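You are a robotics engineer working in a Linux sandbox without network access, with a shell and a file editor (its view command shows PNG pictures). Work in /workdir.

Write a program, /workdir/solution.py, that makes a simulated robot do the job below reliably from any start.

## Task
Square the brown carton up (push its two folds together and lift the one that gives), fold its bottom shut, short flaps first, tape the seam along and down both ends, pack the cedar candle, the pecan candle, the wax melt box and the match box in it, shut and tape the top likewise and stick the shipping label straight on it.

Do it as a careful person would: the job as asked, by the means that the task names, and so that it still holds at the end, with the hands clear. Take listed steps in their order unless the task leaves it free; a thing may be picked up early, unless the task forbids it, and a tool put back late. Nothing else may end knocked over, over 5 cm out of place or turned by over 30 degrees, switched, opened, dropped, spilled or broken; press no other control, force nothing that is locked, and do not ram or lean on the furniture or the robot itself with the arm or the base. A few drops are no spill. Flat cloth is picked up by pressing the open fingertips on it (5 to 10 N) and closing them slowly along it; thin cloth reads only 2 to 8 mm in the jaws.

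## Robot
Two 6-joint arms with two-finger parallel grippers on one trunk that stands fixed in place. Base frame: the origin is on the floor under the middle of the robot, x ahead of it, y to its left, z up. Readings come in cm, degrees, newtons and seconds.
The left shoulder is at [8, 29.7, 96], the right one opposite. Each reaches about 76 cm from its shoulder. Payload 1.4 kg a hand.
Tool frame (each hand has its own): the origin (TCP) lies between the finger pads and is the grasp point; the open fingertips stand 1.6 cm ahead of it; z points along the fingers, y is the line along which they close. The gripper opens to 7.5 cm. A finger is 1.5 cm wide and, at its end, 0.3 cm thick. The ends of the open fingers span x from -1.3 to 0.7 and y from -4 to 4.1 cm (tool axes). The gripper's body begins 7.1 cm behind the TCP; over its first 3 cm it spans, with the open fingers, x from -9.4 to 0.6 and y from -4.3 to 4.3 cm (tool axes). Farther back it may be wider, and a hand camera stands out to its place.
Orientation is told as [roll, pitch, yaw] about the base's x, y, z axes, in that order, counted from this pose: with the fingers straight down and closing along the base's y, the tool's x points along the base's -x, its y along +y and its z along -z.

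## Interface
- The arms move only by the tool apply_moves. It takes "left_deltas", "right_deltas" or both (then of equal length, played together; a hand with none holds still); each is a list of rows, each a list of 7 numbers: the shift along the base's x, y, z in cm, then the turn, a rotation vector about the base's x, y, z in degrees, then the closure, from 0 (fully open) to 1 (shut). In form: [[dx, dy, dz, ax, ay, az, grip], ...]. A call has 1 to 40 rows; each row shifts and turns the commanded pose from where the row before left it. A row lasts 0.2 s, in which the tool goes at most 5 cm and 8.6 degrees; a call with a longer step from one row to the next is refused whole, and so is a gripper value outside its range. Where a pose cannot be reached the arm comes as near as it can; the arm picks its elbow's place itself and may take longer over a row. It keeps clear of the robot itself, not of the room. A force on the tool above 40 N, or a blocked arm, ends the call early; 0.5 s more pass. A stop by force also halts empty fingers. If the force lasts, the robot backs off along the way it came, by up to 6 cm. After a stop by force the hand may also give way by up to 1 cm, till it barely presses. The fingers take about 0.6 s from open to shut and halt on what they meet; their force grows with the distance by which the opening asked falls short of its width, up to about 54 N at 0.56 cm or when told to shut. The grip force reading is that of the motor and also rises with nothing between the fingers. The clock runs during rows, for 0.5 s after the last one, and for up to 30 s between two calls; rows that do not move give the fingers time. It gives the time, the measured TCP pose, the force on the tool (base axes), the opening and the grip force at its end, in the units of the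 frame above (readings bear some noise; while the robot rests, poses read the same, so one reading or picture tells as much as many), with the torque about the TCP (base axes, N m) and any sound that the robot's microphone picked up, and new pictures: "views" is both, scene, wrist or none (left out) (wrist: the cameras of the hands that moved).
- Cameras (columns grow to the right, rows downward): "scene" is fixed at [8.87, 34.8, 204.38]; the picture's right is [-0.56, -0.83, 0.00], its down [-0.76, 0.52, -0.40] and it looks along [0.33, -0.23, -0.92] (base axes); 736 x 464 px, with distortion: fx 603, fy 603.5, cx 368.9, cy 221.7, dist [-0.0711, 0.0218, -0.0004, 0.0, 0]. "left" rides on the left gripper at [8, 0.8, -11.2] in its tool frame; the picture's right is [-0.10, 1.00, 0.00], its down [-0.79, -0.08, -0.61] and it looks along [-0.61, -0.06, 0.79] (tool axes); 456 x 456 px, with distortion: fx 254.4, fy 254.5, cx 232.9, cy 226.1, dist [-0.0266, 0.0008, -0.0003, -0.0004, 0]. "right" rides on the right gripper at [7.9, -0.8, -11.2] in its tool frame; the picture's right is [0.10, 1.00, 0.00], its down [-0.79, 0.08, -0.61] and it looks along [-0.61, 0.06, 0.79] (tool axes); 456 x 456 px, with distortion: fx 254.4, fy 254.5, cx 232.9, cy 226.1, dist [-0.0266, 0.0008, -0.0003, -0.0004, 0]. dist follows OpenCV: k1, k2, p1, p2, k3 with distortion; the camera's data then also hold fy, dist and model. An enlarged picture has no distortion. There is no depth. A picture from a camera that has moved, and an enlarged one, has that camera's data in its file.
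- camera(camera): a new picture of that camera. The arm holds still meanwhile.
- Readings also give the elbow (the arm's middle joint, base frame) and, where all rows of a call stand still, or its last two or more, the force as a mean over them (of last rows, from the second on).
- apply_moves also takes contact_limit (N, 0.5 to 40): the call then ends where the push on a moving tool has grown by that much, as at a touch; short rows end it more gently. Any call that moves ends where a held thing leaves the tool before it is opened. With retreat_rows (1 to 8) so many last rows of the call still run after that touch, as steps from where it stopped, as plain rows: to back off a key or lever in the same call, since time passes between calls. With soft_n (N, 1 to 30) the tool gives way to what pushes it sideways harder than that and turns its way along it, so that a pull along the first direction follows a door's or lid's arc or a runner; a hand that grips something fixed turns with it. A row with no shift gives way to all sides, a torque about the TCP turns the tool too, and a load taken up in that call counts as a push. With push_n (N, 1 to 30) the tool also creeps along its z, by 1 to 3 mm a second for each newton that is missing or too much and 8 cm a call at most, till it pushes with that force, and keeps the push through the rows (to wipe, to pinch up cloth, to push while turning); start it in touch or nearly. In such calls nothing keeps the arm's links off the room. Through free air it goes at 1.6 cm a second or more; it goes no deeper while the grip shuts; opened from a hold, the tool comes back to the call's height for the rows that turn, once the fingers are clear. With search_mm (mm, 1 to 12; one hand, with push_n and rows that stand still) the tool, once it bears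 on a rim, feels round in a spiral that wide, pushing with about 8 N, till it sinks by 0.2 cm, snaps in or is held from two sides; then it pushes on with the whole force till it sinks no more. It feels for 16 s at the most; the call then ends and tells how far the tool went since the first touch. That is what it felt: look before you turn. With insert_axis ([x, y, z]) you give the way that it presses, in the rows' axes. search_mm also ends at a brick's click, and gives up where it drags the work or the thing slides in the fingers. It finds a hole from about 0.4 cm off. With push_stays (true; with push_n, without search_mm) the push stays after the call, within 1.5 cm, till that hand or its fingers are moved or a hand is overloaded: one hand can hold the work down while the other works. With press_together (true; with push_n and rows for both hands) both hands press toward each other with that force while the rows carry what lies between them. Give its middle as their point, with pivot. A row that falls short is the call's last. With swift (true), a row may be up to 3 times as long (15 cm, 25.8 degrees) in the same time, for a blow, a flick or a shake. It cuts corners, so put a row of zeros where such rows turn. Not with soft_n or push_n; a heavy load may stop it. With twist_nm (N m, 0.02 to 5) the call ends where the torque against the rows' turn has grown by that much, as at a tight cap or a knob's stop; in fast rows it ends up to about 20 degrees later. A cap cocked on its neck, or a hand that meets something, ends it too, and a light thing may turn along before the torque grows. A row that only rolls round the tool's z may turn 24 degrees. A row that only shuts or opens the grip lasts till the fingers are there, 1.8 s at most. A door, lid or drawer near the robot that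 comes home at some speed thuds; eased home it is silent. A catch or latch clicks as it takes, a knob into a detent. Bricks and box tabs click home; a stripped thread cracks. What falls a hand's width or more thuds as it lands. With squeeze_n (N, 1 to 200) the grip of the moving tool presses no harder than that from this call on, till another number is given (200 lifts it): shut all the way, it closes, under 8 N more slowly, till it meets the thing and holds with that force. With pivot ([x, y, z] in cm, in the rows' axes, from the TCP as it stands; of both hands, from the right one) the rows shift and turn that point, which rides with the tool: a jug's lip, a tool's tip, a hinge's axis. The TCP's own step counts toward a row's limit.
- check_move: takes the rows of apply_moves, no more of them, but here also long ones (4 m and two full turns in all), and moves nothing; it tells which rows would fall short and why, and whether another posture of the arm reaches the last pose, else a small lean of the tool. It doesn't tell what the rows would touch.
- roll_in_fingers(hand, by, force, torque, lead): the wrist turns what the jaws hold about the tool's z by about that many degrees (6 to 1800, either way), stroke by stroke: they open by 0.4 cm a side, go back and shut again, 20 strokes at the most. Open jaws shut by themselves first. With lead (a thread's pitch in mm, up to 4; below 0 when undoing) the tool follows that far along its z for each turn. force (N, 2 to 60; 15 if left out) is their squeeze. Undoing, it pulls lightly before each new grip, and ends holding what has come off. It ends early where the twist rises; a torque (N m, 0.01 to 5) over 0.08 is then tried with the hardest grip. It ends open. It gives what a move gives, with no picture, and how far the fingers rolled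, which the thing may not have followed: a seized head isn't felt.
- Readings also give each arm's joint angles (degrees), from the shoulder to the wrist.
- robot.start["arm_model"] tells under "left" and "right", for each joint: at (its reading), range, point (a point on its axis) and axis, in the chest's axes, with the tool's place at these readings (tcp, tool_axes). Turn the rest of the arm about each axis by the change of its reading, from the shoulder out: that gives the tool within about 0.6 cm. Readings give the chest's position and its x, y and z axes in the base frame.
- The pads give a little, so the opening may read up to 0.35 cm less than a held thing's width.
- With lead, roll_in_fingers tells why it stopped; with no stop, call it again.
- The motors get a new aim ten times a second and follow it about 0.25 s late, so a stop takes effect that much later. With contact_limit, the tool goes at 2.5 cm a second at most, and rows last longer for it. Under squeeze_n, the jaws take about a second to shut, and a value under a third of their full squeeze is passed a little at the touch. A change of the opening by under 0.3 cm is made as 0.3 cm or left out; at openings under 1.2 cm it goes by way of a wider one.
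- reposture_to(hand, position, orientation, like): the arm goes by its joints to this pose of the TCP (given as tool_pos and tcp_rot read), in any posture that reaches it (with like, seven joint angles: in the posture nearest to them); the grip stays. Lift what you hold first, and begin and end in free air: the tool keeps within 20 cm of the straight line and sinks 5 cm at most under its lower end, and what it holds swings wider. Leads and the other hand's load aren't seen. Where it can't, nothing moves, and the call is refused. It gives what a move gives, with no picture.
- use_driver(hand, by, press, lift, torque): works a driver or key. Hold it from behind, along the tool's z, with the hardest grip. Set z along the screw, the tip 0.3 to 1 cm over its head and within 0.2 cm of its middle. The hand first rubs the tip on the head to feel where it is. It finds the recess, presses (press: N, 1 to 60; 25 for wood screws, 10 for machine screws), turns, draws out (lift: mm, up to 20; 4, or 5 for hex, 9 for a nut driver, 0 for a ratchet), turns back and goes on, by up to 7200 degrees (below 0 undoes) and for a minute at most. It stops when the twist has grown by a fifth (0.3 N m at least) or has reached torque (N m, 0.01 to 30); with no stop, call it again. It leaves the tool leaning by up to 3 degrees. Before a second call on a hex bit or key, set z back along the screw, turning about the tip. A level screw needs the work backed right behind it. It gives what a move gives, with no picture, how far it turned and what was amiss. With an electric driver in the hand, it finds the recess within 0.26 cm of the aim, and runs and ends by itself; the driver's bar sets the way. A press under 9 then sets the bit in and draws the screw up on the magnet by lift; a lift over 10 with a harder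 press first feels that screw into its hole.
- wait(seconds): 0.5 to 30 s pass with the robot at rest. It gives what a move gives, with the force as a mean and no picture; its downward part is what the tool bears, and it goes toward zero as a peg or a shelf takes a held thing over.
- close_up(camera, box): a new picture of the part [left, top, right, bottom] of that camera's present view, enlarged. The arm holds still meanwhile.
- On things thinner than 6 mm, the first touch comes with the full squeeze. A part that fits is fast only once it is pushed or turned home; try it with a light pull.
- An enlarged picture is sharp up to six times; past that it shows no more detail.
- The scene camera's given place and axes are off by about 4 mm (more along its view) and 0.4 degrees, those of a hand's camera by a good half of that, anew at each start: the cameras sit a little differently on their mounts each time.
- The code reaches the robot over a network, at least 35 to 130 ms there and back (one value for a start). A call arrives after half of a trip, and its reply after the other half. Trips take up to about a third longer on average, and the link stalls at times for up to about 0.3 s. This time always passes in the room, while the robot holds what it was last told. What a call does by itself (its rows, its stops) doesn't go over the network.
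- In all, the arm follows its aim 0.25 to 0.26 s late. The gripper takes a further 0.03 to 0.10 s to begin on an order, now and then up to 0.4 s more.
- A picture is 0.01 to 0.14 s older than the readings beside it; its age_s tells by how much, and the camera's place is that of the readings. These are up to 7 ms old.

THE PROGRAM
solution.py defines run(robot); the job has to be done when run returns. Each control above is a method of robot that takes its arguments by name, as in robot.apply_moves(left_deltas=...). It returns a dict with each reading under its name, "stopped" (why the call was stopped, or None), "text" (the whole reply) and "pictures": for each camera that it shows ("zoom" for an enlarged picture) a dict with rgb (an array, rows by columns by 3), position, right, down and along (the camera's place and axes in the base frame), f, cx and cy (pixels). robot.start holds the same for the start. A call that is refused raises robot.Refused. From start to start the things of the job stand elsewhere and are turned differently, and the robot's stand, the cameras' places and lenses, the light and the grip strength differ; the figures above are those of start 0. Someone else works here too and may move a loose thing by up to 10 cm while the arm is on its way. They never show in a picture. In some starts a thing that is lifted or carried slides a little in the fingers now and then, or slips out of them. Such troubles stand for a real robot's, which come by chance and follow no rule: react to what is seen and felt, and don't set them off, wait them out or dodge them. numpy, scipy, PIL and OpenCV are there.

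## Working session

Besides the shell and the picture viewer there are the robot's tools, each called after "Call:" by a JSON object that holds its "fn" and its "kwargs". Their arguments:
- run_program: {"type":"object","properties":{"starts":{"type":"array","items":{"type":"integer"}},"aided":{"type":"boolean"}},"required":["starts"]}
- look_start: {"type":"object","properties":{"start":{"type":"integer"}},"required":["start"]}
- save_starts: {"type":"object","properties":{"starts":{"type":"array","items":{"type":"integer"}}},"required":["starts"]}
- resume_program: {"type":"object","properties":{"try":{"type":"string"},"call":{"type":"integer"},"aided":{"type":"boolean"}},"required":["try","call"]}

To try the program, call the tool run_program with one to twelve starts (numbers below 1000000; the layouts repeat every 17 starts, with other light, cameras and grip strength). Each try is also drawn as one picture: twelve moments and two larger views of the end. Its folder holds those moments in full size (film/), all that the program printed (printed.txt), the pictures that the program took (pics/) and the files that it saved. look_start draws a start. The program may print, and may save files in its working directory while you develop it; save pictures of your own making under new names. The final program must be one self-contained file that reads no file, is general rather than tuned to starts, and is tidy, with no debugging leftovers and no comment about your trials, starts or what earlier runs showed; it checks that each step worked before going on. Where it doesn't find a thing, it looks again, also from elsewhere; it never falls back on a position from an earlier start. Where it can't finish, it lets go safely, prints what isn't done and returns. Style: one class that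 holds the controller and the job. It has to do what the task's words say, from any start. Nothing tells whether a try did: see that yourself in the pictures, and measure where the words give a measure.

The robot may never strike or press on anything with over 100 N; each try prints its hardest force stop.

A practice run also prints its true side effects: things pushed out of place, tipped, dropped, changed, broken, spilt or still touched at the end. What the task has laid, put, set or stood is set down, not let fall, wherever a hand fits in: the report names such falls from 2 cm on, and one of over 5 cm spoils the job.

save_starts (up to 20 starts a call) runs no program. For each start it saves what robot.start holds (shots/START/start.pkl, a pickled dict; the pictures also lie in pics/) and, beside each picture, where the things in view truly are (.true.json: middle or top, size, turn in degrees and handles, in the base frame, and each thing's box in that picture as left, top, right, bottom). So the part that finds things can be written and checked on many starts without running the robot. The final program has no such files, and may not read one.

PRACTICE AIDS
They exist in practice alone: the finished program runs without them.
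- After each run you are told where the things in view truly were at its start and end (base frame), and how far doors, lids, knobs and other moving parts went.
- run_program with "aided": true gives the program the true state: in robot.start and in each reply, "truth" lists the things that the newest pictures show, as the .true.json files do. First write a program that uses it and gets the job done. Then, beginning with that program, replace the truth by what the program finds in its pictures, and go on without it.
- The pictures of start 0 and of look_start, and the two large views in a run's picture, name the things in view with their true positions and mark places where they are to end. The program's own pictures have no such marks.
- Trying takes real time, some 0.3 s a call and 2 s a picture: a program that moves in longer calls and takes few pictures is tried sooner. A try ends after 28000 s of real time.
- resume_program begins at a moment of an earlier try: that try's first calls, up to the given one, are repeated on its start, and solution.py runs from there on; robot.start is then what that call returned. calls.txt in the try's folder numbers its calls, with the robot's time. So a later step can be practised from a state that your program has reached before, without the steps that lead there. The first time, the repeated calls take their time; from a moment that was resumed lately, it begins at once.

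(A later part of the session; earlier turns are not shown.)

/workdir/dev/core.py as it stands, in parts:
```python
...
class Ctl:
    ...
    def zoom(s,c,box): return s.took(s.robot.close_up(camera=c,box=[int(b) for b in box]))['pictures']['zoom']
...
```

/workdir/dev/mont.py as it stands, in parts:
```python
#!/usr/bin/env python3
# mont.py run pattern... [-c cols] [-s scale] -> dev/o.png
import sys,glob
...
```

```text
truly, at the start (base frame, cm): cedar candle middle [57.5, 39.5, 78.3], turned -90.0 degrees; brown carton inside top [44.7, 12.0, 83.6], turned -99.0 degrees; pecan candle middle [49.7, 30.5, 78.3], turned -90.0 degrees; wax melt box middle [57.7, 30.5, 77.8], turned -90.0 degrees; match box middle [49.5, 39.6, 77.5], turned -90.0 degrees; shipping label middle [48.6, -24.2, 83.5], turned -85.0 degrees; brown carton back bottom flap middle [38.1, -1.6, 77.1], turned to 0.0 degrees (shut 90.0, open 0.0); brown carton right bottom flap middle [38.0, -4.9, 76.4], turned to -0.0 degrees (shut 90.0, open 0.0); brown carton back wall middle [46.7, -3.0, 77.1], turned to 178.0 degrees (shut 90.0, open 0.0); brown carton front bottom flap middle [40.4, 12.7, 76.2], turned to 0.0 degrees (shut 90.0, open 0.0); brown carton right wall middle [46.2, -6.3, 76.4], turned to 2.0 degrees (shut 90.0, open 0.0); brown carton left bottom flap middle [41.3, 15.8, 76.8], turned to 0.0 degrees (shut 90.0, open 0.0); brown carton left wall middle [49.6, 14.5, 76.8], turned to 2.0 degrees (shut 90.0, open 0.0); brown carton back top flap middle [55.4, -4.4, 77.1], turned to 0.0 degrees (shut 90.0, open 0.0); label feeder middle [51.2, -24.0, 79.7], turned -85.0 degrees; order tray middle [53.5, 35.0, 76.6], turned -90.0 degrees
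truly, at the end (base frame, cm): brown carton middle [48.5, -6.2, 81.2], turned -148.0 degrees; shipping label middle [43.3, 2.1, 86.5], turned -58.0 degrees; red tape gun middle [46.1, 53.9, 78.9], turned 0.0 degrees; order tray middle [53.5, 35.0, 76.6], turned -90.0 degrees; brown carton back wall middle [40.7, 6.4, 81.2], turned to 89.8 degrees (shut 90.0, open 0.0); label feeder middle [51.2, -24.0, 79.7], turned -85.0 degrees; brown carton back top flap middle [42.7, 3.3, 86.3], turned to 90.3 degrees (shut 90.0, open 0.0); brown carton left top flap middle [50.5, 3.9, 85.9], turned to 90.0 degrees (shut 90.0, open 0.0); brown carton right wall middle [35.6, -5.5, 81.2], turned to 90.2 degrees (shut 90.0, open 0.0); blunt pencil middle [57.5, -60.1, 76.4], turned -91.0 degrees
truly, parts that move: brown carton back bottom flap turns from 90 (shut) to 0 (open) degrees: 0 at the start, -0.4 to 90.5 on the way, 90 at the end; brown carton right bottom flap turns from 90 (shut) to 0 (open) degrees: -0 at the start, -0 to 163.4 on the way, 89.7 at the end; brown carton back wall turns from 90 (shut) to 0 (open) degrees: 178 at the start, 45 to 178 on the way, 89.8 at the end; brown carton front bottom flap turns from 90 (shut) to 0 (open) degrees: 0 at the start, 0 to 90.5 on the way, 90 at the end; brown carton right wall turns from 90 (shut) to 0 (open) degrees: 2 at the start, 2 to 135 on the way, 90.2 at the end; brown carton left bottom flap turns from 90 (shut) to 0 (open) degrees: 0 at the start, -0.5 to 170.9 on the way, 89.7 at the end; brown carton left wall turns from 90 (shut) to 0 (open) degrees: 2 at the start, 2 to 135 on the way, 90.2 at the end; brown carton back top flap turns from 90 (shut) to 0 (open) degrees: 0 at the start, -1.2 to 90.6 on the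 way, 90.3 at the end
The carton is packed, taped and labelled.

start 226: the program ran to its end; ended at 1521 s after 739 calls; force stops 0; side effects: none; picture: runs/102_start226/film.png
truly, at the start (base frame, cm): brown carton middle [46.2, 3.0, 76.2], turned -92.0 degrees; cedar candle middle [62.0, 29.4, 78.3], turned -91.0 degrees; brown carton inside top [41.7, 3.2, 83.6], turned -92.0 degrees; pecan candle middle [54.0, 20.6, 78.3], turned -91.0 degrees; wax melt box middle [62.0, 20.4, 77.8], turned -91.0 degrees; match box middle [54.0, 29.7, 77.5], turned -91.0 degrees; shipping label middle [49.3, -35.9, 83.5], turned -118.0 degrees; brown carton back bottom flap middle [36.8, -11.1, 77.1], turned to 0.0 degrees (shut 90.0, open 0.0); brown carton right bottom flap middle [37.1, -14.4, 76.4], turned to -0.0 degrees (shut 90.0, open 0.0); brown carton front bottom flap middle [37.5, 3.4, 76.2], turned to 0.0 degrees (shut 90.0, open 0.0); brown carton left bottom flap middle [38.0, 6.6, 76.8], turned to 0.0 degrees (shut 90.0, open 0.0); brown carton back wall middle [45.6, -11.5, 77.1], turned to 178.0 degrees (shut 90.0, open 0.0); brown carton right wall middle [45.4, -14.7, 76.4], turned to 2.0 degrees (shut 90.0, open 0.0); brown carton left wall middle [46.3, 6.3, 76.8], turned to 2.0 degrees (shut 90.0, open 0.0); brown carton back top flap middle [54.3, -11.8, 77.1], turned to 0.0 degrees (shut 90.0, open 0.0); brown carton right top flap middle [53.8, -15.1, 76.4], turned to -0.0 degrees (shut 90.0, open 0.0)
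truly, at the end (base frame, cm): brown carton middle [48.4, -7.5, 81.2], turned -145.0 degrees; shipping label middle [41.9, 0.1, 86.5], turned -60.0 degrees; red tape gun middle [52.0, 45.4, 78.9], turned -2.0 degrees; teal t-shirt middle [49.1, 63.9, 79.1], its own corners (two of the hem, then the upper outer ends) [[45.9, 62.8, 76.9], [48.5, 62.2, 76.1], [54.9, 55.3, 76.1], [46.4, 73.9, 76.2]], the middle of its top edge [53.4, 65.6, 76.2], 21% lying open; brown carton back wall middle [39.6, 4.5, 81.2], turned to 90.9 degrees (shut 90.0, open 0.0); order tray middle [58.0, 25.0, 76.6], turned -91.0 degrees; brown carton back top flap middle [41.8, 1.5, 86.3], turned to 90.3 degrees (shut 90.0, open 0.0); label feeder middle [51.6, -37.1, 79.7], turned -118.0 degrees; brown carton left top flap middle [49.7, 2.5, 85.9], turned to 90.0 degrees (shut 90.0, open 0.0)
truly, parts that move: brown carton back bottom flap turns from 90 (shut) to 0 (open) degrees: 0 at the start, 0 to 90.5 on the way, 90 at the end; brown carton right bottom flap turns from 90 (shut) to 0 (open) degrees: -0 at the start, -0 to 172 on the way, 89.7 at the end; brown carton front bottom flap turns from 90 (shut) to 0 (open) degrees: 0 at the start, -0.3 to 90.6 on the way, 90 at the end; brown carton left bottom flap turns from 90 (shut) to 0 (open) degrees: 0 at the start, -0.4 to 172 on the way, 89.7 at the end; brown carton back wall turns from 90 (shut) to 0 (open) degrees: 178 at the start, 45 to 178 on the way, 90.9 at the end; brown carton right wall turns from 90 (shut) to 0 (open) degrees: 2 at the start, 2 to 135 on the way, 89.1 at the end; brown carton left wall turns from 90 (shut) to 0 (open) degrees: 2 at the start, 2 to 135 on the way, 89.1 at the end; brown carton back top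 flap turns from 90 (shut) to 0 (open) degrees: 0 at the start, -0.8 to 90.5 on the way, 90.3 at the end
The carton is packed, taped and labelled.

start 227: the program ran to its end; ended at 1468 s after 724 calls; force stops 0; side effects: none; picture: runs/102_start227/film.png
truly, at the start (base frame, cm): brown carton middle [37.3, 6.3, 76.2], turned -87.0 degrees; cedar candle middle [50.2, 34.3, 78.3], turned -91.0 degrees; brown carton inside top [32.9, 6.0, 83.6], turned -87.0 degrees; pecan candle middle [42.3, 25.4, 78.3], turned -91.0 degrees; wax melt box middle [50.3, 25.3, 77.8], turned -91.0 degrees; match box middle [42.2, 34.5, 77.5], turned -91.0 degrees; shipping label middle [45.6, -27.3, 83.5], turned -60.0 degrees; brown carton back bottom flap middle [29.4, -8.7, 77.1], turned to 0.0 degrees (shut 90.0, open 0.0); brown carton front bottom flap middle [28.6, 5.8, 76.2], turned to 0.0 degrees (shut 90.0, open 0.0); brown carton back wall middle [38.1, -8.2, 77.1], turned to 178.0 degrees (shut 90.0, open 0.0); brown carton left bottom flap middle [28.8, 9.1, 76.8], turned to 0.0 degrees (shut 90.0, open 0.0); order tray middle [46.2, 29.8, 76.6], turned -91.0 degrees; brown carton left wall middle [37.2, 9.5, 76.8], turned to 2.0 degrees (shut 90.0, open 0.0); brown carton left top flap middle [45.5, 10.0, 76.8], turned to 0.0 degrees (shut 90.0, open 0.0); brown carton back top flap middle [46.9, -7.7, 77.1], turned to 0.0 degrees (shut 90.0, open 0.0); brown carton front top flap middle [46.1, 6.7, 76.2], turned to 0.0 degrees (shut 90.0, open 0.0)
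truly, at the end (base frame, cm): brown carton middle [48.6, -7.2, 81.2], turned -140.0 degrees; shipping label middle [42.1, 0.4, 86.5], turned -50.0 degrees; red tape gun middle [43.4, 50.1, 78.9], turned -3.0 degrees; label feeder middle [47.9, -26.0, 79.7], turned -60.0 degrees; order tray middle [46.2, 29.9, 76.6], turned -91.0 degrees; brown carton right wall middle [35.6, -8.3, 81.2], turned to 90.3 degrees (shut 90.0, open 0.0); brown carton right top flap middle [38.5, -6.0, 85.9], turned to 89.9 degrees (shut 90.0, open 0.0); teal t-shirt middle [39.0, 68.9, 78.9], its own corners (two of the hem, then the upper outer ends) [[35.9, 67.8, 76.8], [38.5, 67.1, 76.1], [45.0, 60.3, 76.1], [36.4, 78.9, 76.2]], the middle of its top edge [43.5, 70.6, 76.2], 22% lying open; brown carton front top flap middle [46.2, -4.4, 86.3], turned to 90.2 degrees (shut 90.0, open 0.0); brown carton back wall middle [39.1, 4.2, 81.2], turned to 89.7 degrees (shut 90.0, open 0.0); brown carton back top flap middle [41.4, 1.4, 86.3], turned to 90.2 degrees (shut 90.0, open 0.0); brown carton left top flap middle [49.2, 3.0, 85.9], turned to 89.9 degrees (shut 90.0, open 0.0)
truly, parts that move: brown carton back bottom flap turns from 90 (shut) to 0 (open) degrees: 0 at the start, -1.1 to 90.4 on the way, 90 at the end; brown carton front bottom flap turns from 90 (shut) to 0 (open) degrees: 0 at the start, 0 to 90.4 on the way, 90 at the end; brown carton back wall turns from 90 (shut) to 0 (open) degrees: 178 at the start, 45 to 178 on the way, 89.7 at the end; brown carton left bottom flap turns from 90 (shut) to 0 (open) degrees: 0 at the start, -0.3 to 168 on the way, 89.7 at the end; brown carton left wall turns from 90 (shut) to 0 (open) degrees: 2 at the start, 2 to 135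 on the way, 90.3 at the end; brown carton left top flap turns from 90 (shut) to 0 (open) degrees: 0 at the start, 0 to 161.6 on the way, 89.9 at the end; brown carton back top flap turns from 90 (shut) to 0 (open) degrees: 0 at the start, -0.7 to 90.4 on the way, 90.2 at the end; brown carton front top flap turns from 90 (shut) to 0 (open) degrees: 0 at the start, -2.3 to 90.4 on the way, 90.2 at the end
The carton is packed, taped and labelled.

start 228: the program ran to its end; ended at 1619 s after 809 calls; force stops 0; side effects: none; picture: runs/102_start228/film.png
truly, at the start (base frame, cm): brown carton middle [38.0, 6.0, 76.2], turned -72.0 degrees; cedar candle middle [52.5, 34.5, 78.3], turned -90.0 degrees; brown carton inside top [33.8, 4.7, 83.6], turned -72.0 degrees; pecan candle middle [44.7, 25.5, 78.3], turned -90.0 degrees; wax melt box middle [52.7, 25.5, 77.8], turned -90.0 degrees; match box middle [44.5, 34.6, 77.5], turned -90.0 degrees; shipping label middle [40.5, -33.5, 83.5], turned -77.0 degrees; brown carton back bottom flap middle [34.2, -10.4, 77.1], turned to 0.0 degrees (shut 90.0, open 0.0); brown carton front bottom flap middle [29.7, 3.3, 76.2], turned to 0.0 degrees (shut 90.0, open 0.0); brown carton left bottom flap middle [29.1, 6.6, 76.8], turned to 0.0 degrees (shut 90.0, open 0.0); brown carton back wall middle [42.5, -7.8, 77.1], turned to 178.0 degrees (shut 90.0, open 0.0); brown carton left wall middle [37.0, 9.1, 76.8], turned to 2.0 degrees (shut 90.0, open 0.0); teal t-shirt middle [39.1, 68.9, 79.1], its own corners (two of the hem, then the upper outer ends) [[35.9, 67.8, 76.9], [38.5, 67.1, 76.1], [44.9, 60.3, 76.1], [36.4, 78.9, 76.2]], the middle of its top edge [43.5, 70.6, 76.2], 21% lying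 open; brown carton back top flap middle [50.8, -5.1, 77.1], turned to 0.0 degrees (shut 90.0, open 0.0); brown carton front top flap middle [46.4, 8.7, 76.2], turned to 0.0 degrees (shut 90.0, open 0.0); brown carton left top flap middle [45.0, 11.7, 76.8], turned to 0.0 degrees (shut 90.0, open 0.0)
truly, at the end (base frame, cm): brown carton middle [49.8, -6.3, 81.2], turned -136.0 degrees; shipping label middle [43.0, 0.9, 86.5], turned -46.0 degrees; label feeder middle [43.0, -32.9, 79.7], turned -77.0 degrees; red tape gun middle [45.2, 47.2, 78.9], turned 0.0 degrees; order tray middle [48.5, 27.7, 76.6], turned -91.0 degrees; brown carton right wall middle [37.1, -8.2, 81.2], turned to 91.0 degrees (shut 90.0, open 0.0); brown carton right top flap middle [39.8, -5.7, 85.9], turned to 89.9 degrees (shut 90.0, open 0.0); teal t-shirt middle [39.1, 68.9, 79.1], its own corners (two of the hem, then the upper outer ends) [[35.9, 67.8, 76.9], [38.5, 67.1, 76.1], [44.9, 60.3, 76.1], [36.4, 78.9, 76.2]], the middle of its top edge [43.5, 70.6, 76.2], 21% lying open; brown carton back wall middle [39.8, 4.7, 81.2], turned to 89.0 degrees (shut 90.0, open 0.0); brown carton back top flap middle [42.3, 2.0, 86.3], turned to 90.2 degrees (shut 90.0, open 0.0); brown carton front top flap middle [47.3, -3.6, 86.3], turned to 90.2 degrees (shut 90.0, open 0.0); brown carton left top flap middle [49.8, 4.1, 85.9], turned to 89.9 degrees (shut 90.0, open 0.0)
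truly, parts that move: brown carton back bottom flap turns from 90 (shut) to 0 (open) degrees: 0 at the start, -0.4 to 90.5 on the way, 90 at the end; brown carton front bottom flap turns from 90 (shut) to 0 (open) degrees: 0 at the start, 0 to 90.5 on the way, 90 at the end; brown carton left bottom flap turns from 90 (shut) to 0 (open) degrees: 0 at the start, -0.2 to 159.7 on the way, 89.7 at the end; brown carton back wall turns from 90 (shut) to 0 (open) degrees: 178 at the start, 45 to 178 on the way, 89 at the end; brown carton left wall turns from 90 (shut) to 0 (open) degrees: 2 at the start, 2 to 135 on the way, 91 at the end; brown carton back top flap turns from 90 (shut) to 0 (open) degrees: 0 at the start, -0.4 to 90.4 on the way, 90.2 at the end; brown carton front top flap turns from 90 (shut) to 0 (open) degrees: 0 at the start, -3.6 to 90.4 on the way, 90.2 at the end; brown carton left top flap turns from 90 (shut) to 0 (open) degrees: 0 at the start, 0 to 134.4 on the way, 89.9 at the end
Could not tape the top: the tape gun slipped out of the fingers.
The carton is packed, taped and labelled.

start 229: the program ran to its end; ended at 1513 s after 764 calls; force stops 0; side effects: none; picture: runs/102_start229/film.png
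truly, at the start (base frame, cm): brown carton middle [39.0, -0.2, 76.2], turned -97.0 degrees; cedar candle middle [31.1, 27.8, 78.3], turned -11.0 degrees; brown carton inside top [34.6, 0.4, 83.6], turned -97.0 degrees; pecan candle middle [38.5, 18.4, 78.3], turned -11.0 degrees; wax melt box middle [40.0, 26.3, 77.8], turned -11.0 degrees; match box middle [29.5, 19.9, 77.5], turned -11.0 degrees; shipping label middle [34.3, -35.1, 83.5], turned -109.0 degrees; brown carton back bottom flap middle [28.6, -13.5, 77.1], turned to 0.0 degrees (shut 90.0, open 0.0); order tray middle [34.8, 23.0, 76.6], turned -11.0 degrees; brown carton front bottom flap middle [30.3, 0.9, 76.2], turned to 0.0 degrees (shut 90.0, open 0.0); brown carton left bottom flap middle [31.1, 4.1, 76.8], turned to 0.0 degrees (shut 90.0, open 0.0); brown carton back wall middle [37.2, -14.6, 77.1], turned to 178.0 degrees (shut 90.0, open 0.0); brown carton left wall middle [39.4, 3.0, 76.8], turned to 2.0 degrees (shut 90.0, open 0.0); red tape gun middle [40.5, 42.6, 78.9], turned 1.0 degrees; brown carton back top flap middle [45.9, -15.7, 77.1], turned to 0.0 degrees (shut 90.0, open 0.0); brown carton front top flap middle [47.7, -1.3, 76.2], turned to 0.0 degrees (shut 90.0, open 0.0)
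truly, at the end (base frame, cm): brown carton middle [45.4, -6.6, 81.2], turned -145.0 degrees; shipping label middle [39.3, 1.5, 86.5], turned -54.0 degrees; label feeder middle [36.8, -36.0, 79.7], turned -109.0 degrees; red tape gun middle [39.5, 42.4, 78.9], turned 1.0 degrees; order tray middle [34.8, 23.0, 76.6], turned -11.0 degrees; teal t-shirt middle [34.1, 63.9, 79.1], its own corners (two of the hem, then the upper outer ends) [[30.9, 62.8, 76.9], [33.5, 62.2, 76.1], [39.9, 55.3, 76.1], [31.4, 73.9, 76.2]], the middle of its top edge [38.4, 65.6, 76.2], 21% lying open; brown carton right wall middle [32.3, -6.6, 81.2], turned to 89.7 degrees (shut 90.0, open 0.0); brown carton right top flap middle [35.4, -4.5, 85.9], turned to 89.9 degrees (shut 90.0, open 0.0); brown carton back wall middle [36.8, 5.5, 81.2], turned to 90.3 degrees (shut 90.0, open 0.0); brown carton back top flap middle [39.0, 2.5, 86.3], turned to 90.2 degrees (shut 90.0, open 0.0); brown carton front top flap middle [43.3, -3.6, 86.3], turned to 90.2 degrees (shut 90.0, open 0.0); folded booklet middle [56.0, 53.0, 76.1], turned 5.0 degrees; brown carton left top flap middle [46.9, 3.4, 85.9], turned to 89.9 degrees (shut 90.0, open 0.0); brown carton left wall middle [49.9, 5.5, 81.2], turned to 89.7 degrees (shut 90.0, open 0.0); rubber stamp middle [65.0, -37.0, 79.9], turned -90.0 degrees
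truly, parts that move: brown carton back bottom flap turns from 90 (shut) to 0 (open) degrees: 0 at the start, -0.6 to 90.4 on the way, 90 at the end; brown carton front bottom flap turns from 90 (shut) to 0 (open) degrees: 0 at the start, 0 to 90.4 on the way, 90 at the end; brown carton left bottom flap turns from 90 (shut) to 0 (open) degrees: 0 at the start, 0 to 172 on the way, 89.7 at the end; brown carton back wall turns from 90 (shut) to 0 (open) degrees: 178 at the start, 45 to 178 on the way, 90.3 at the end; brown carton left wall turns from 90 (shut) to 0 (open) degrees: 2 at the start, 2 to 135 on the way, 89.7 at the end; brown carton back top flap turns from 90 (shut) to 0 (open) degrees: 0 at the start, -1 to 90.4 on the way, 90.2 at the end; brown carton front top flap turns from 90 (shut) to 0 (open) degrees: 0 at the start, -3.3 to 90.4 on the way, 90.2 at the end; brown carton left top flap turns from 90 (shut) to 0 (open) degrees: 0 at the start, -0.7 to 160.7 on the way, 89.9 at the end
The carton is packed, taped and labelled.

start 230: the program ran to its end; ended at 3502 s after 1714 calls; force stops 0; side effects: none; picture: runs/102_start230/film.png
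truly, at the start (base frame, cm): brown carton middle [36.5, 6.6, 76.2], turned -102.0 degrees; cedar candle middle [45.5, 34.4, 78.3], turned -91.0 degrees; brown carton inside top [32.1, 7.5, 83.6], turned -102.0 degrees; pecan candle middle [37.5, 25.6, 78.3], turned -91.0 degrees; wax melt box middle [45.5, 25.4, 77.8], turned -91.0 degrees; match box middle [37.5, 34.7, 77.5], turned -91.0 degrees; shipping label middle [39.3, -30.5, 83.5], turned -116.0 degrees; brown carton back bottom flap middle [25.0, -5.8, 77.1], turned to 0.0 degrees (shut 90.0, open 0.0); brown carton back wall middle [33.6, -7.6, 77.1], turned to 178.0 degrees (shut 90.0, open 0.0); brown carton front bottom flap middle [27.9, 8.4, 76.2], turned to 0.0 degrees (shut 90.0, open 0.0); order tray middle [41.4, 30.0, 76.6], turned -91.0 degrees; brown carton left bottom flap middle [29.0, 11.5, 76.8], turned to 0.0 degrees (shut 90.0, open 0.0); brown carton back top flap middle [42.2, -9.3, 77.1], turned to 0.0 degrees (shut 90.0, open 0.0); brown carton left wall middle [37.2, 9.8, 76.8], turned to 2.0 degrees (shut 90.0, open 0.0); brown carton front top flap middle [45.1, 4.9, 76.2], turned to 0.0 degrees (shut 90.0, open 0.0); brown carton left top flap middle [45.4, 8.1, 76.8], turned to 0.0 degrees (shut 90.0, open 0.0)
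truly, at the end (base frame, cm): brown carton middle [44.8, -6.9, 81.2], turned -142.0 degrees; shipping label middle [38.6, 1.0, 86.5], turned -52.0 degrees; label feeder middle [41.7, -31.6, 79.7], turned -116.0 degrees; red tape gun middle [38.7, 47.5, 78.9], turned 2.0 degrees; order tray middle [41.4, 30.0, 76.6], turned -91.0 degrees; brown carton right wall middle [31.8, -7.6, 81.2], turned to 89.9 degrees (shut 90.0, open 0.0); brown carton right top flap middle [34.7, -5.3, 85.9], turned to 89.9 degrees (shut 90.0, open 0.0); brown carton back wall middle [35.7, 4.8, 81.2], turned to 90.1 degrees (shut 90.0, open 0.0); teal t-shirt middle [34.1, 68.9, 79.0], its own corners (two of the hem, then the upper outer ends) [[30.9, 67.8, 76.9], [33.5, 67.2, 76.1], [39.9, 60.3, 76.1], [31.4, 78.9, 76.2]], the middle of its top edge [38.4, 70.6, 76.2], 21% lying open; brown carton front top flap middle [42.5, -4.0, 86.3], turned to 90.2 degrees (shut 90.0, open 0.0); brown carton back top flap middle [37.9, 1.9, 86.3], turned to 90.0 degrees (shut 90.0, open 0.0); brown carton right bottom flap middle [34.7, -5.3, 76.5], turned to 89.7 degrees (shut 90.0, open 0.0); brown carton left top flap middle [45.7, 3.2, 85.9], turned to 89.9 degrees (shut 90.0, open 0.0); blunt pencil middle [47.5, -65.1, 76.4], turned -91.0 degrees; blunt pencil middle [49.7, -65.1, 76.4], turned -90.0 degrees; brown carton left wall middle [48.7, 5.5, 81.2], turned to 89.9 degrees (shut 90.0, open 0.0)
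truly, parts that move: brown carton back bottom flap turns from 90 (shut) to 0 (open) degrees: 0 at the start, -1.2 to 90.4 on the way, 90 at the end; brown carton back wall turns from 90 (shut) to 0 (open) degrees: 178 at the start, 45 to 178 on the way, 90.1 at the end; brown carton front bottom flap turns from 90 (shut) to 0 (open) degrees: 0 at the start, 0 to 90.4 on the way, 90 at the end; brown carton left bottom flap turns from 90 (shut) to 0 (open) degrees: 0 at the start, -0.2 to 164.5 on the way, 89.7 at the end; brown carton back top flap turns from 90 (shut) to 0 (open) degrees: 0 at the start, -6.3 to 90.4 on the way, 90 at the end; brown carton left wall turns from 90 (shut) to 0 (open) degrees: 2 at the start, 2 to 135 on the way, 89.9 at the end; brown carton front top flap turns from 90 (shut) to 0 (open) degrees: 0 at the start, -6.7 to 90.4 on the way, 90.2 at the end; brown carton left top flap turns from 90 (shut) to 0 (open) degrees: 0 at the start, -1.6 to 161.3 on the way, 89.9 at the end
Could not fold the bottom shut: the front flap does not stay folded.
Could not fold the bottom shut: the front flap does not stay folded.
Could not fold the bottom shut: the front flap does not stay folded.
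Could not fold the bottom shut: the front flap does not stay folded.
Could not fold the bottom shut: the front flap does not stay folded.
Could not tape the top: the tape does not lie on the seam.
The carton is packed, taped and labelled.
```

View /workdir/runs/102_start230/film.png

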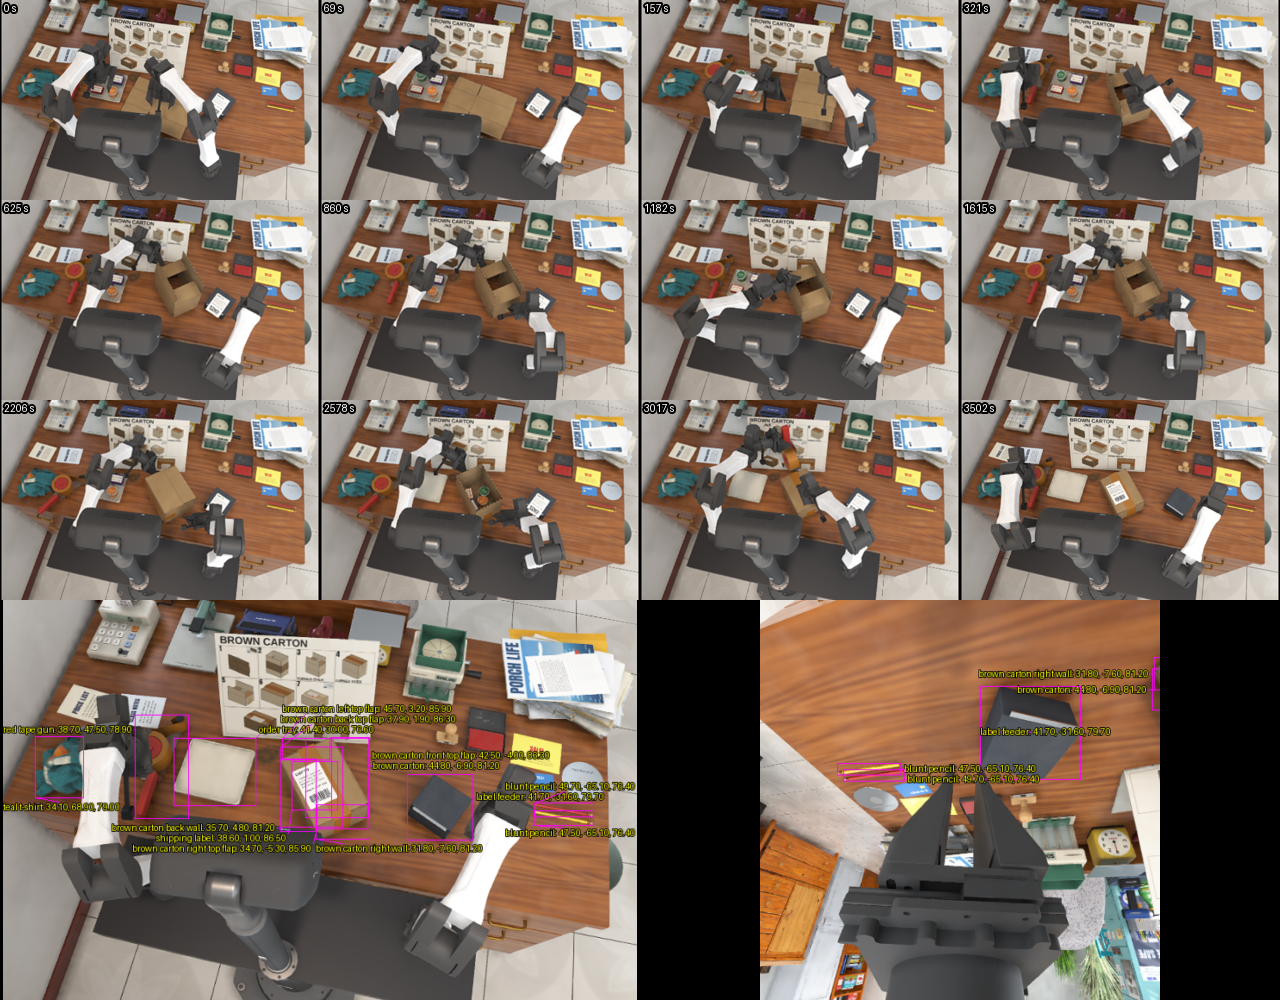

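View /workdir/runs/102_start226/film.png

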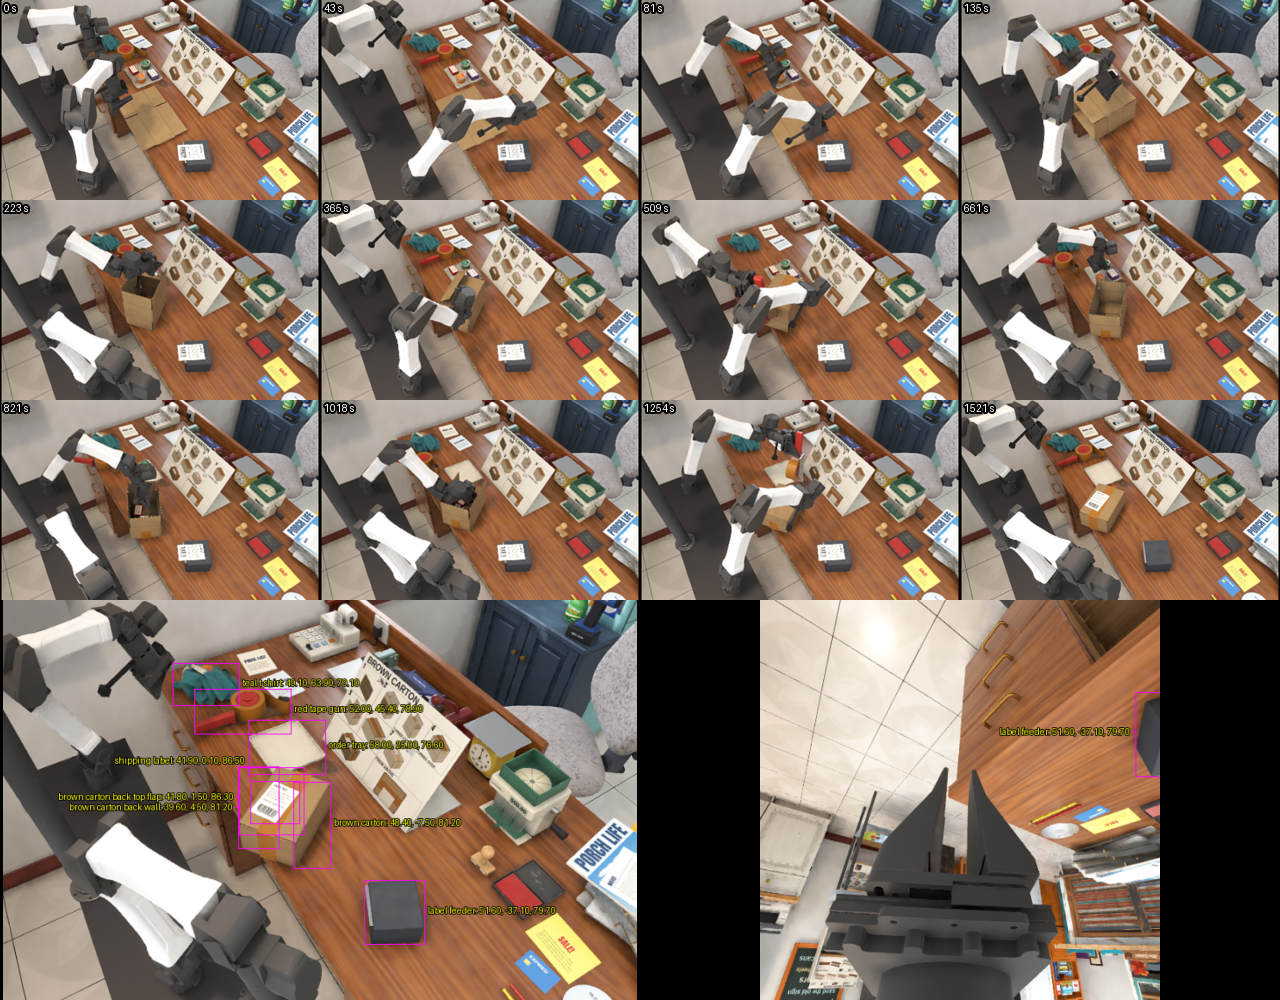

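```bash
cd /workdir && cp solution.py bak/solution_102.py && ls runs/102_start226 runs/102_start226/film && ls runs/102_start226/pics | tail -12 && tail -30 runs/102_start226/calls.txt | cut -c1-160
```

```text
runs/102_start226:
calls.txt
film
film.png
pics
printed.txt
solution.py

runs/102_start226/film:
00_0s.png
01_43s.png
02_81s.png
03_135s.png
04_223s.png
05_365s.png
06_509s.png
07_661s.png
08_821s.png
09_1018s.png
10_1254s.png
11_1521s.png
763_zoom.json
763_zoom.png
782_zoom.json
782_zoom.png
789_zoom.json
789_zoom.png
795_zoom.json
795_zoom.png
801_zoom.json
801_zoom.png
802_zoom.json
802_zoom.png
710 1423.8 s apply_moves
711 1424.7 s apply_moves
712 1427.3 s apply_moves
713 1428.6 s apply_moves
714 1431.4 s apply_moves
715 1433.5 s apply_moves
716 1434.6 s apply_moves
717 1440.9 s apply_moves
718 1442.1 s apply_moves
719 1445.8 s apply_moves
720 1445.9 s close_up
721 1454.9 s apply_moves
722 1463.5 s apply_moves
723 1467.8 s apply_moves
724 1468.7 s apply_moves
725 1469.6 s apply_moves
726 1469.7 s close_up
727 1478.8 s apply_moves
728 1487.3 s apply_moves
729 1491.5 s apply_moves
730 1492.3 s apply_moves
731 1493.5 s apply_moves
732 1493.5 s close_up
733 1502.6 s apply_moves
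734 1511.1 s apply_moves
735 1515.3 s apply_moves
736 1516.2 s apply_moves
737 1520.4 s apply_moves
738 1520.4 s close_up
739 1521.0 s close_up
```

```bash
cd /workdir && python3 - <<'E'
import glob,cv2,numpy as np
ims=[]
for s in range(219,231):
    fs=sorted(glob.glob(f'runs/102_start{s}/pics/*zoom.png'),key=lambda f:int(f.split('/')[-1].split('_')[0]))
    im=cv2.imread(fs[-1]); h=400; im=cv2.resize(im,(int(im.shape[1]*h/im.shape[0]),h),interpolation=cv2.INTER_AREA)
    c=np.zeros((400,480,3),np.uint8); w=min(480,im.shape[1]); o=(im.shape[1]-w)//2; c[:,:w]=im[:,o:o+w]
    cv2.putText(c,str(s),(5,20),0,0.7,(0,255,255),2); ims.append(c); print(s,fs[-1],len(fs))
cv2.imwrite('dev/o.png',np.vstack([np.hstack(ims[i:i+4]) for i in (0,4,8)]))
E
cat src/p8_job.py
```

```text
219 runs/102_start219/pics/808_zoom.png 81
220 runs/102_start220/pics/824_zoom.png 83
221 runs/102_start221/pics/786_zoom.png 79
222 runs/102_start222/pics/800_zoom.png 81
223 runs/102_start223/pics/918_zoom.png 98
224 runs/102_start224/pics/1016_zoom.png 103
225 runs/102_start225/pics/845_zoom.png 87
226 runs/102_start226/pics/802_zoom.png 81
227 runs/102_start227/pics/785_zoom.png 79
228 runs/102_start228/pics/871_zoom.png 89
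229 runs/102_start229/pics/825_zoom.png 83
230 runs/102_start230/pics/1791_zoom.png 252

    # ---- labelling

    def label_spot(self):
        """Where the label goes: lengthwise on the carton's top, a little beside the seam."""
        return seam_frame(self.carton, 1) @ pose((0, LABEL_ASIDE, .1))

    def take_label(self):
        """Pinches the end of the label that juts out of the feeder, and lifts it off. Style: the fingers' dip, roll and turn."""
        def pinch(style, along=0., up=0.):
            return label_end(self.label @ pose((along, 0, up)), style[0]) @ label_grip(*style[1:])

        def room(style):
            taking = [pinch(style, -2, 3), pinch(style, -1.2), pinch(style), pinch(style, 3, 13)]
            laying = [label_end(self.label_spot(), LABEL_DIP, raised) @ label_grip(*style[1:]) for raised in (50, 5)]
            least = min(1.2, self.room('right', taking, 3.5, ('arm', 'feeder')), self.room('right', laying, 0, ('arm', 'carton')))
            return least - ((style[0] - 20) / 28) ** 3 - .05 * style[1] - .005 * abs(style[2])

        styles = list(itertools.product(range(25, 56, 5), (1, -1), (-50, -35, -20, 0, 20, 35, 50)))
        style, before = self.best(styles, room, 'take the label'), self.label
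        self.travel('right', pinch(style, -2, 3), gap=3.5)
        if not self.see_label(self.picture('scene', box_corners(before, (18, 18, 1)))):
            self.seek('right', self.see_label, [before[:3, 3]] * 2, 'label', 36)
            self.travel('right', pinch(style, -2, 3), gap=3.5)
        if steps_between(before, self.label, 1.5, 8) > 1:
            raise RuntimeError('the label has been moved')
        self.move('right', pinch(style, -1.2 - 1.5 * cos(2 * style[0]).clip(0), 2))
        self.reach('right', pinch(style, -1.2 - 1.5 * cos(2 * style[0]).clip(0)))
        self.reach('right', pinch(style))
        self.note_('round', hs=['right'], p=self.label[:3, 3])
        for gap in (2, 0):
            self.move('right', shifted(self.aim['right'], (1 - cos(style[0])) * Z), gap=gap, step=.3, hold=3, squeeze_n=200)
            self.note_('shut', hs=['right'], p=self.label[:3, 3])
        self.move('right', pinch(style, 0, 3), pinch(style, 1.5, 7), pinch(style, 3, 13), step=.8)
        self.label_hold = style[1:]
        self.load['right'] = moved_balls(inverse(label_grip(*style[1:])), np.insert(hanging_label(LABEL_DROOP + 10), 3, 1, axis=1))

    def see_label_held(self):
        """Sees how the label hangs from the fingers. Gives the hand's pose in the frame of its pinched end."""
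        M = self.measured('right')
        shape = lambda p: apply(M @ inverse(label_grip(*self.label_hold, p[:3])), hanging_label(LABEL_DROOP + p[3]))
        face = np.concatenate(np.linspace(*np.split(shape(np.zeros(4)), 2), 12)[1:-1])
        for camera in 'scene', 'left':
            if camera in SIDE:
                self.look_over(camera, face.mean(0), 24)
            picture = self.picture(camera, None if camera in SIDE else box_corners(pose(self.tip('right')), (14, 14, 6)))
            fits = [fit_outline(picture, outline, shape, vec(.6, .6, 8, 8)) for outline in blobs(picture, 'white')]
            fits = [p[:3] for p, misfit in sorted(fits, key=lambda fit: fit[1]) if misfit < .2 and np.abs(p[:2]).max() < 3]
            white = seen_at(picture, colour_masks(picture, 'white')[0].astype(np.uint8), face).mean()
            self.log_('held', 100 * white, fits[0] if fits else [])
            if fits or white > .5:
                return label_grip(*self.label_hold, *fits[:1])
        self.label_hold, self.load['right'] = None, NO_LOAD
        raise RuntimeError('the label is not in the hand')

    def dabbing_pose(self, style, along, aside, height, push=0.):
        """The left hand's command for its shut fingertips over the label. Style: their roll, and their lean along and across it."""
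        spot = self.label_spot()
        M = spot @ tip_pose(vec(along, aside, height), rot(Y, style[1]) @ rot(X, -style[2]) @ rot(Z, style[0]) @ DOWN)
        return loaded('left', M, -push * Z) if push else M

    def dabbing_style(self, alongs, asides):
        places = list(itertools.product(alongs, asides, (0, 3)))
        room = lambda style: self.room('left', [self.dabbing_pose(style, *place) for place in places], 0, ['carton'])
        return self.best(list(itertools.product(range(0, 360, 45), (0, 15, 30), (0, 15, 30))),
                         lambda style: min(4, room(style)) - .02 * sum(style[1:]), 'press the label on')

    def lay_label(self):
        """Sets the label's far end on the carton, swings it down, and pins it while the right fingers slide out from under it."""
        if self.label_hold is None:
            self.stand_carton(self.work_place(1), 5)
            self.park('left', self.carton[:3, 3])
            self.take_label()
        for _ in self.till_still():
            self.travel('right', shifted(label_end(self.label_spot(), LABEL_DIP, 45), 4 * Z) @ label_grip(*self.label_hold))
        grip = self.see_label_held()
        laying = lambda raised, *step: label_end(self.label_spot() @ pose(step), LABEL_DIP, raised) @ grip
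        for raised, up in (45, 2), (43, 0), (30, 0), (17, 0), (6, 0):
            self.reach('right', laying(raised, 0, 0, up), .5)
        self.label_hold, self.load['right'] = None, NO_LOAD
        try:
            style = self.dabbing_style([3.5], [0])
            self.travel('left', self.dabbing_pose(style, 3.5, 0, 2.5), gap=0)
            self.move('left', self.dabbing_pose(style, 3.5, 0, 0), self.dabbing_pose(style, 3.5, 0, 0, DAB), step=.7)
        except RuntimeError as trouble:
            print(f'The label is let go unpinned: {trouble}.')
        self.note_('pinned')
        self.move('right', shifted(self.aim['right'], .4 * Z), gap=1.5, hold=3)
        self.move('right', laying(6, -4, 0, .5), step=.4)
        self.note_('out')
        self.move('left', self.measured('left'), shifted(self.measured('left'), 3 * Z), step=1)

    def press_label(self):
        """Dabs the label down all over, and sees that it lies flat and straight."""
        self.park('right', self.carton[:3, 3])
        style = self.dabbing_style((-5, 5), (-2.4, 2.4))
        for lane, aside in enumerate((0, 2.4, -2.4)):
            alongs = np.linspace(4.8, -4.8, 7) * (-1) ** lane
            for _ in self.till_still():
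                self.travel('left', self.dabbing_pose(style, alongs[0], aside, 3), gap=0)
            dabs = [self.dabbing_pose(style, along, aside, *stage) for along in alongs
                    for stage in ((2, 0), (2, 0), (0, 0), (0, DAB), (0, DAB), (0, 0), (2, 0))]
            self.move('left', *(shifted(M, self.lag('left') * (.5, .5, 0)) for M in dabs), step=1.2)
        self.park('left', self.carton[:3, 3])
        self.carton_moved()
        spot = self.label_spot()
        M = self.spot_label(self.picture('scene', box_corners(spot, (14, 12, 1))), spot, 4)
        self.log_('label lies', [] if M is None else inverse(spot) @ M, 0)
        if (M is None or abs(wrap(heading(M[:, 0]) - heading(spot[:, 0]), 180)) > 6) and not self.dry:
            raise RuntimeError('the label does not lie straight on the carton')

    # ---- the job

    def clear_hands(self):
        for hand in sorted(SIDE, key=lambda hand: -self.tip(hand)[2]):
            self.park(hand, None if self.carton is None else self.carton[:3, 3])

    def recover(self):
        """Stops pressing, puts down what the left hand holds, takes the hands away and looks at the carton."""
        self.aim = {hand: self.measured(hand) for hand in SIDE}
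        self.follow({hand: [self.aim[hand]] for hand in SIDE}, step=1)
        if self.held:
            self.park('right', self.carton[:3, 3])
        if self.held in ITEMS:
            self.put_aside(self.held, self.items[self.held])
        elif self.held:
            self.lay_gun(self.gun if self.gun_room(self.gun, self.grip) > 0 else self.gun_rest(self.grip, CARRY_GRIP))
        self.clear_hands()
        if self.carton is not None:
            self.see_tumbled(self.carton)

    def attempt(self, what, step, *arguments):
        """Whether the step went through."""
        try:
            step(*arguments)
        except Exception as trouble:
            self.trouble_(trouble)
            print(f'Could not {what}: {trouble}.')
            return False
        return True

    def do_job(self):
        steps = [('find the carton', self.get_bearings), ('find the other things', self.survey),
                 ('square the carton up', self.square_up),
                 ('fold the bottom shut', self.fold_shut, -1), ('tape the bottom', self.tape_shut, -1),
                 *((f'pack the {name}', self.pack, name) for name in ITEMS),
                 ('fold the top shut', self.fold_shut, 1), ('tape the top', self.tape_shut, 1),
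                 ('put the tape gun back', self.put_gun_back),
                 ('lay the label on', self.lay_label), ('press the label on', self.press_label)]
        for done, step in enumerate(steps):
            if self.skip_(done): continue
            for self.setbacks in np.arange(ATTEMPTS).clip(max=3):
                if self.attempt(*step):
                    break
                self.attempt('clear the hands', self.recover)
            else:
                self.attempt('put the tape gun back', self.put_gun_back)
                print('Not done:', ', '.join(what for what, *_ in steps[done:]))
                return
            self.done_(done)
        print('The carton is packed, taped and labelled.')
```

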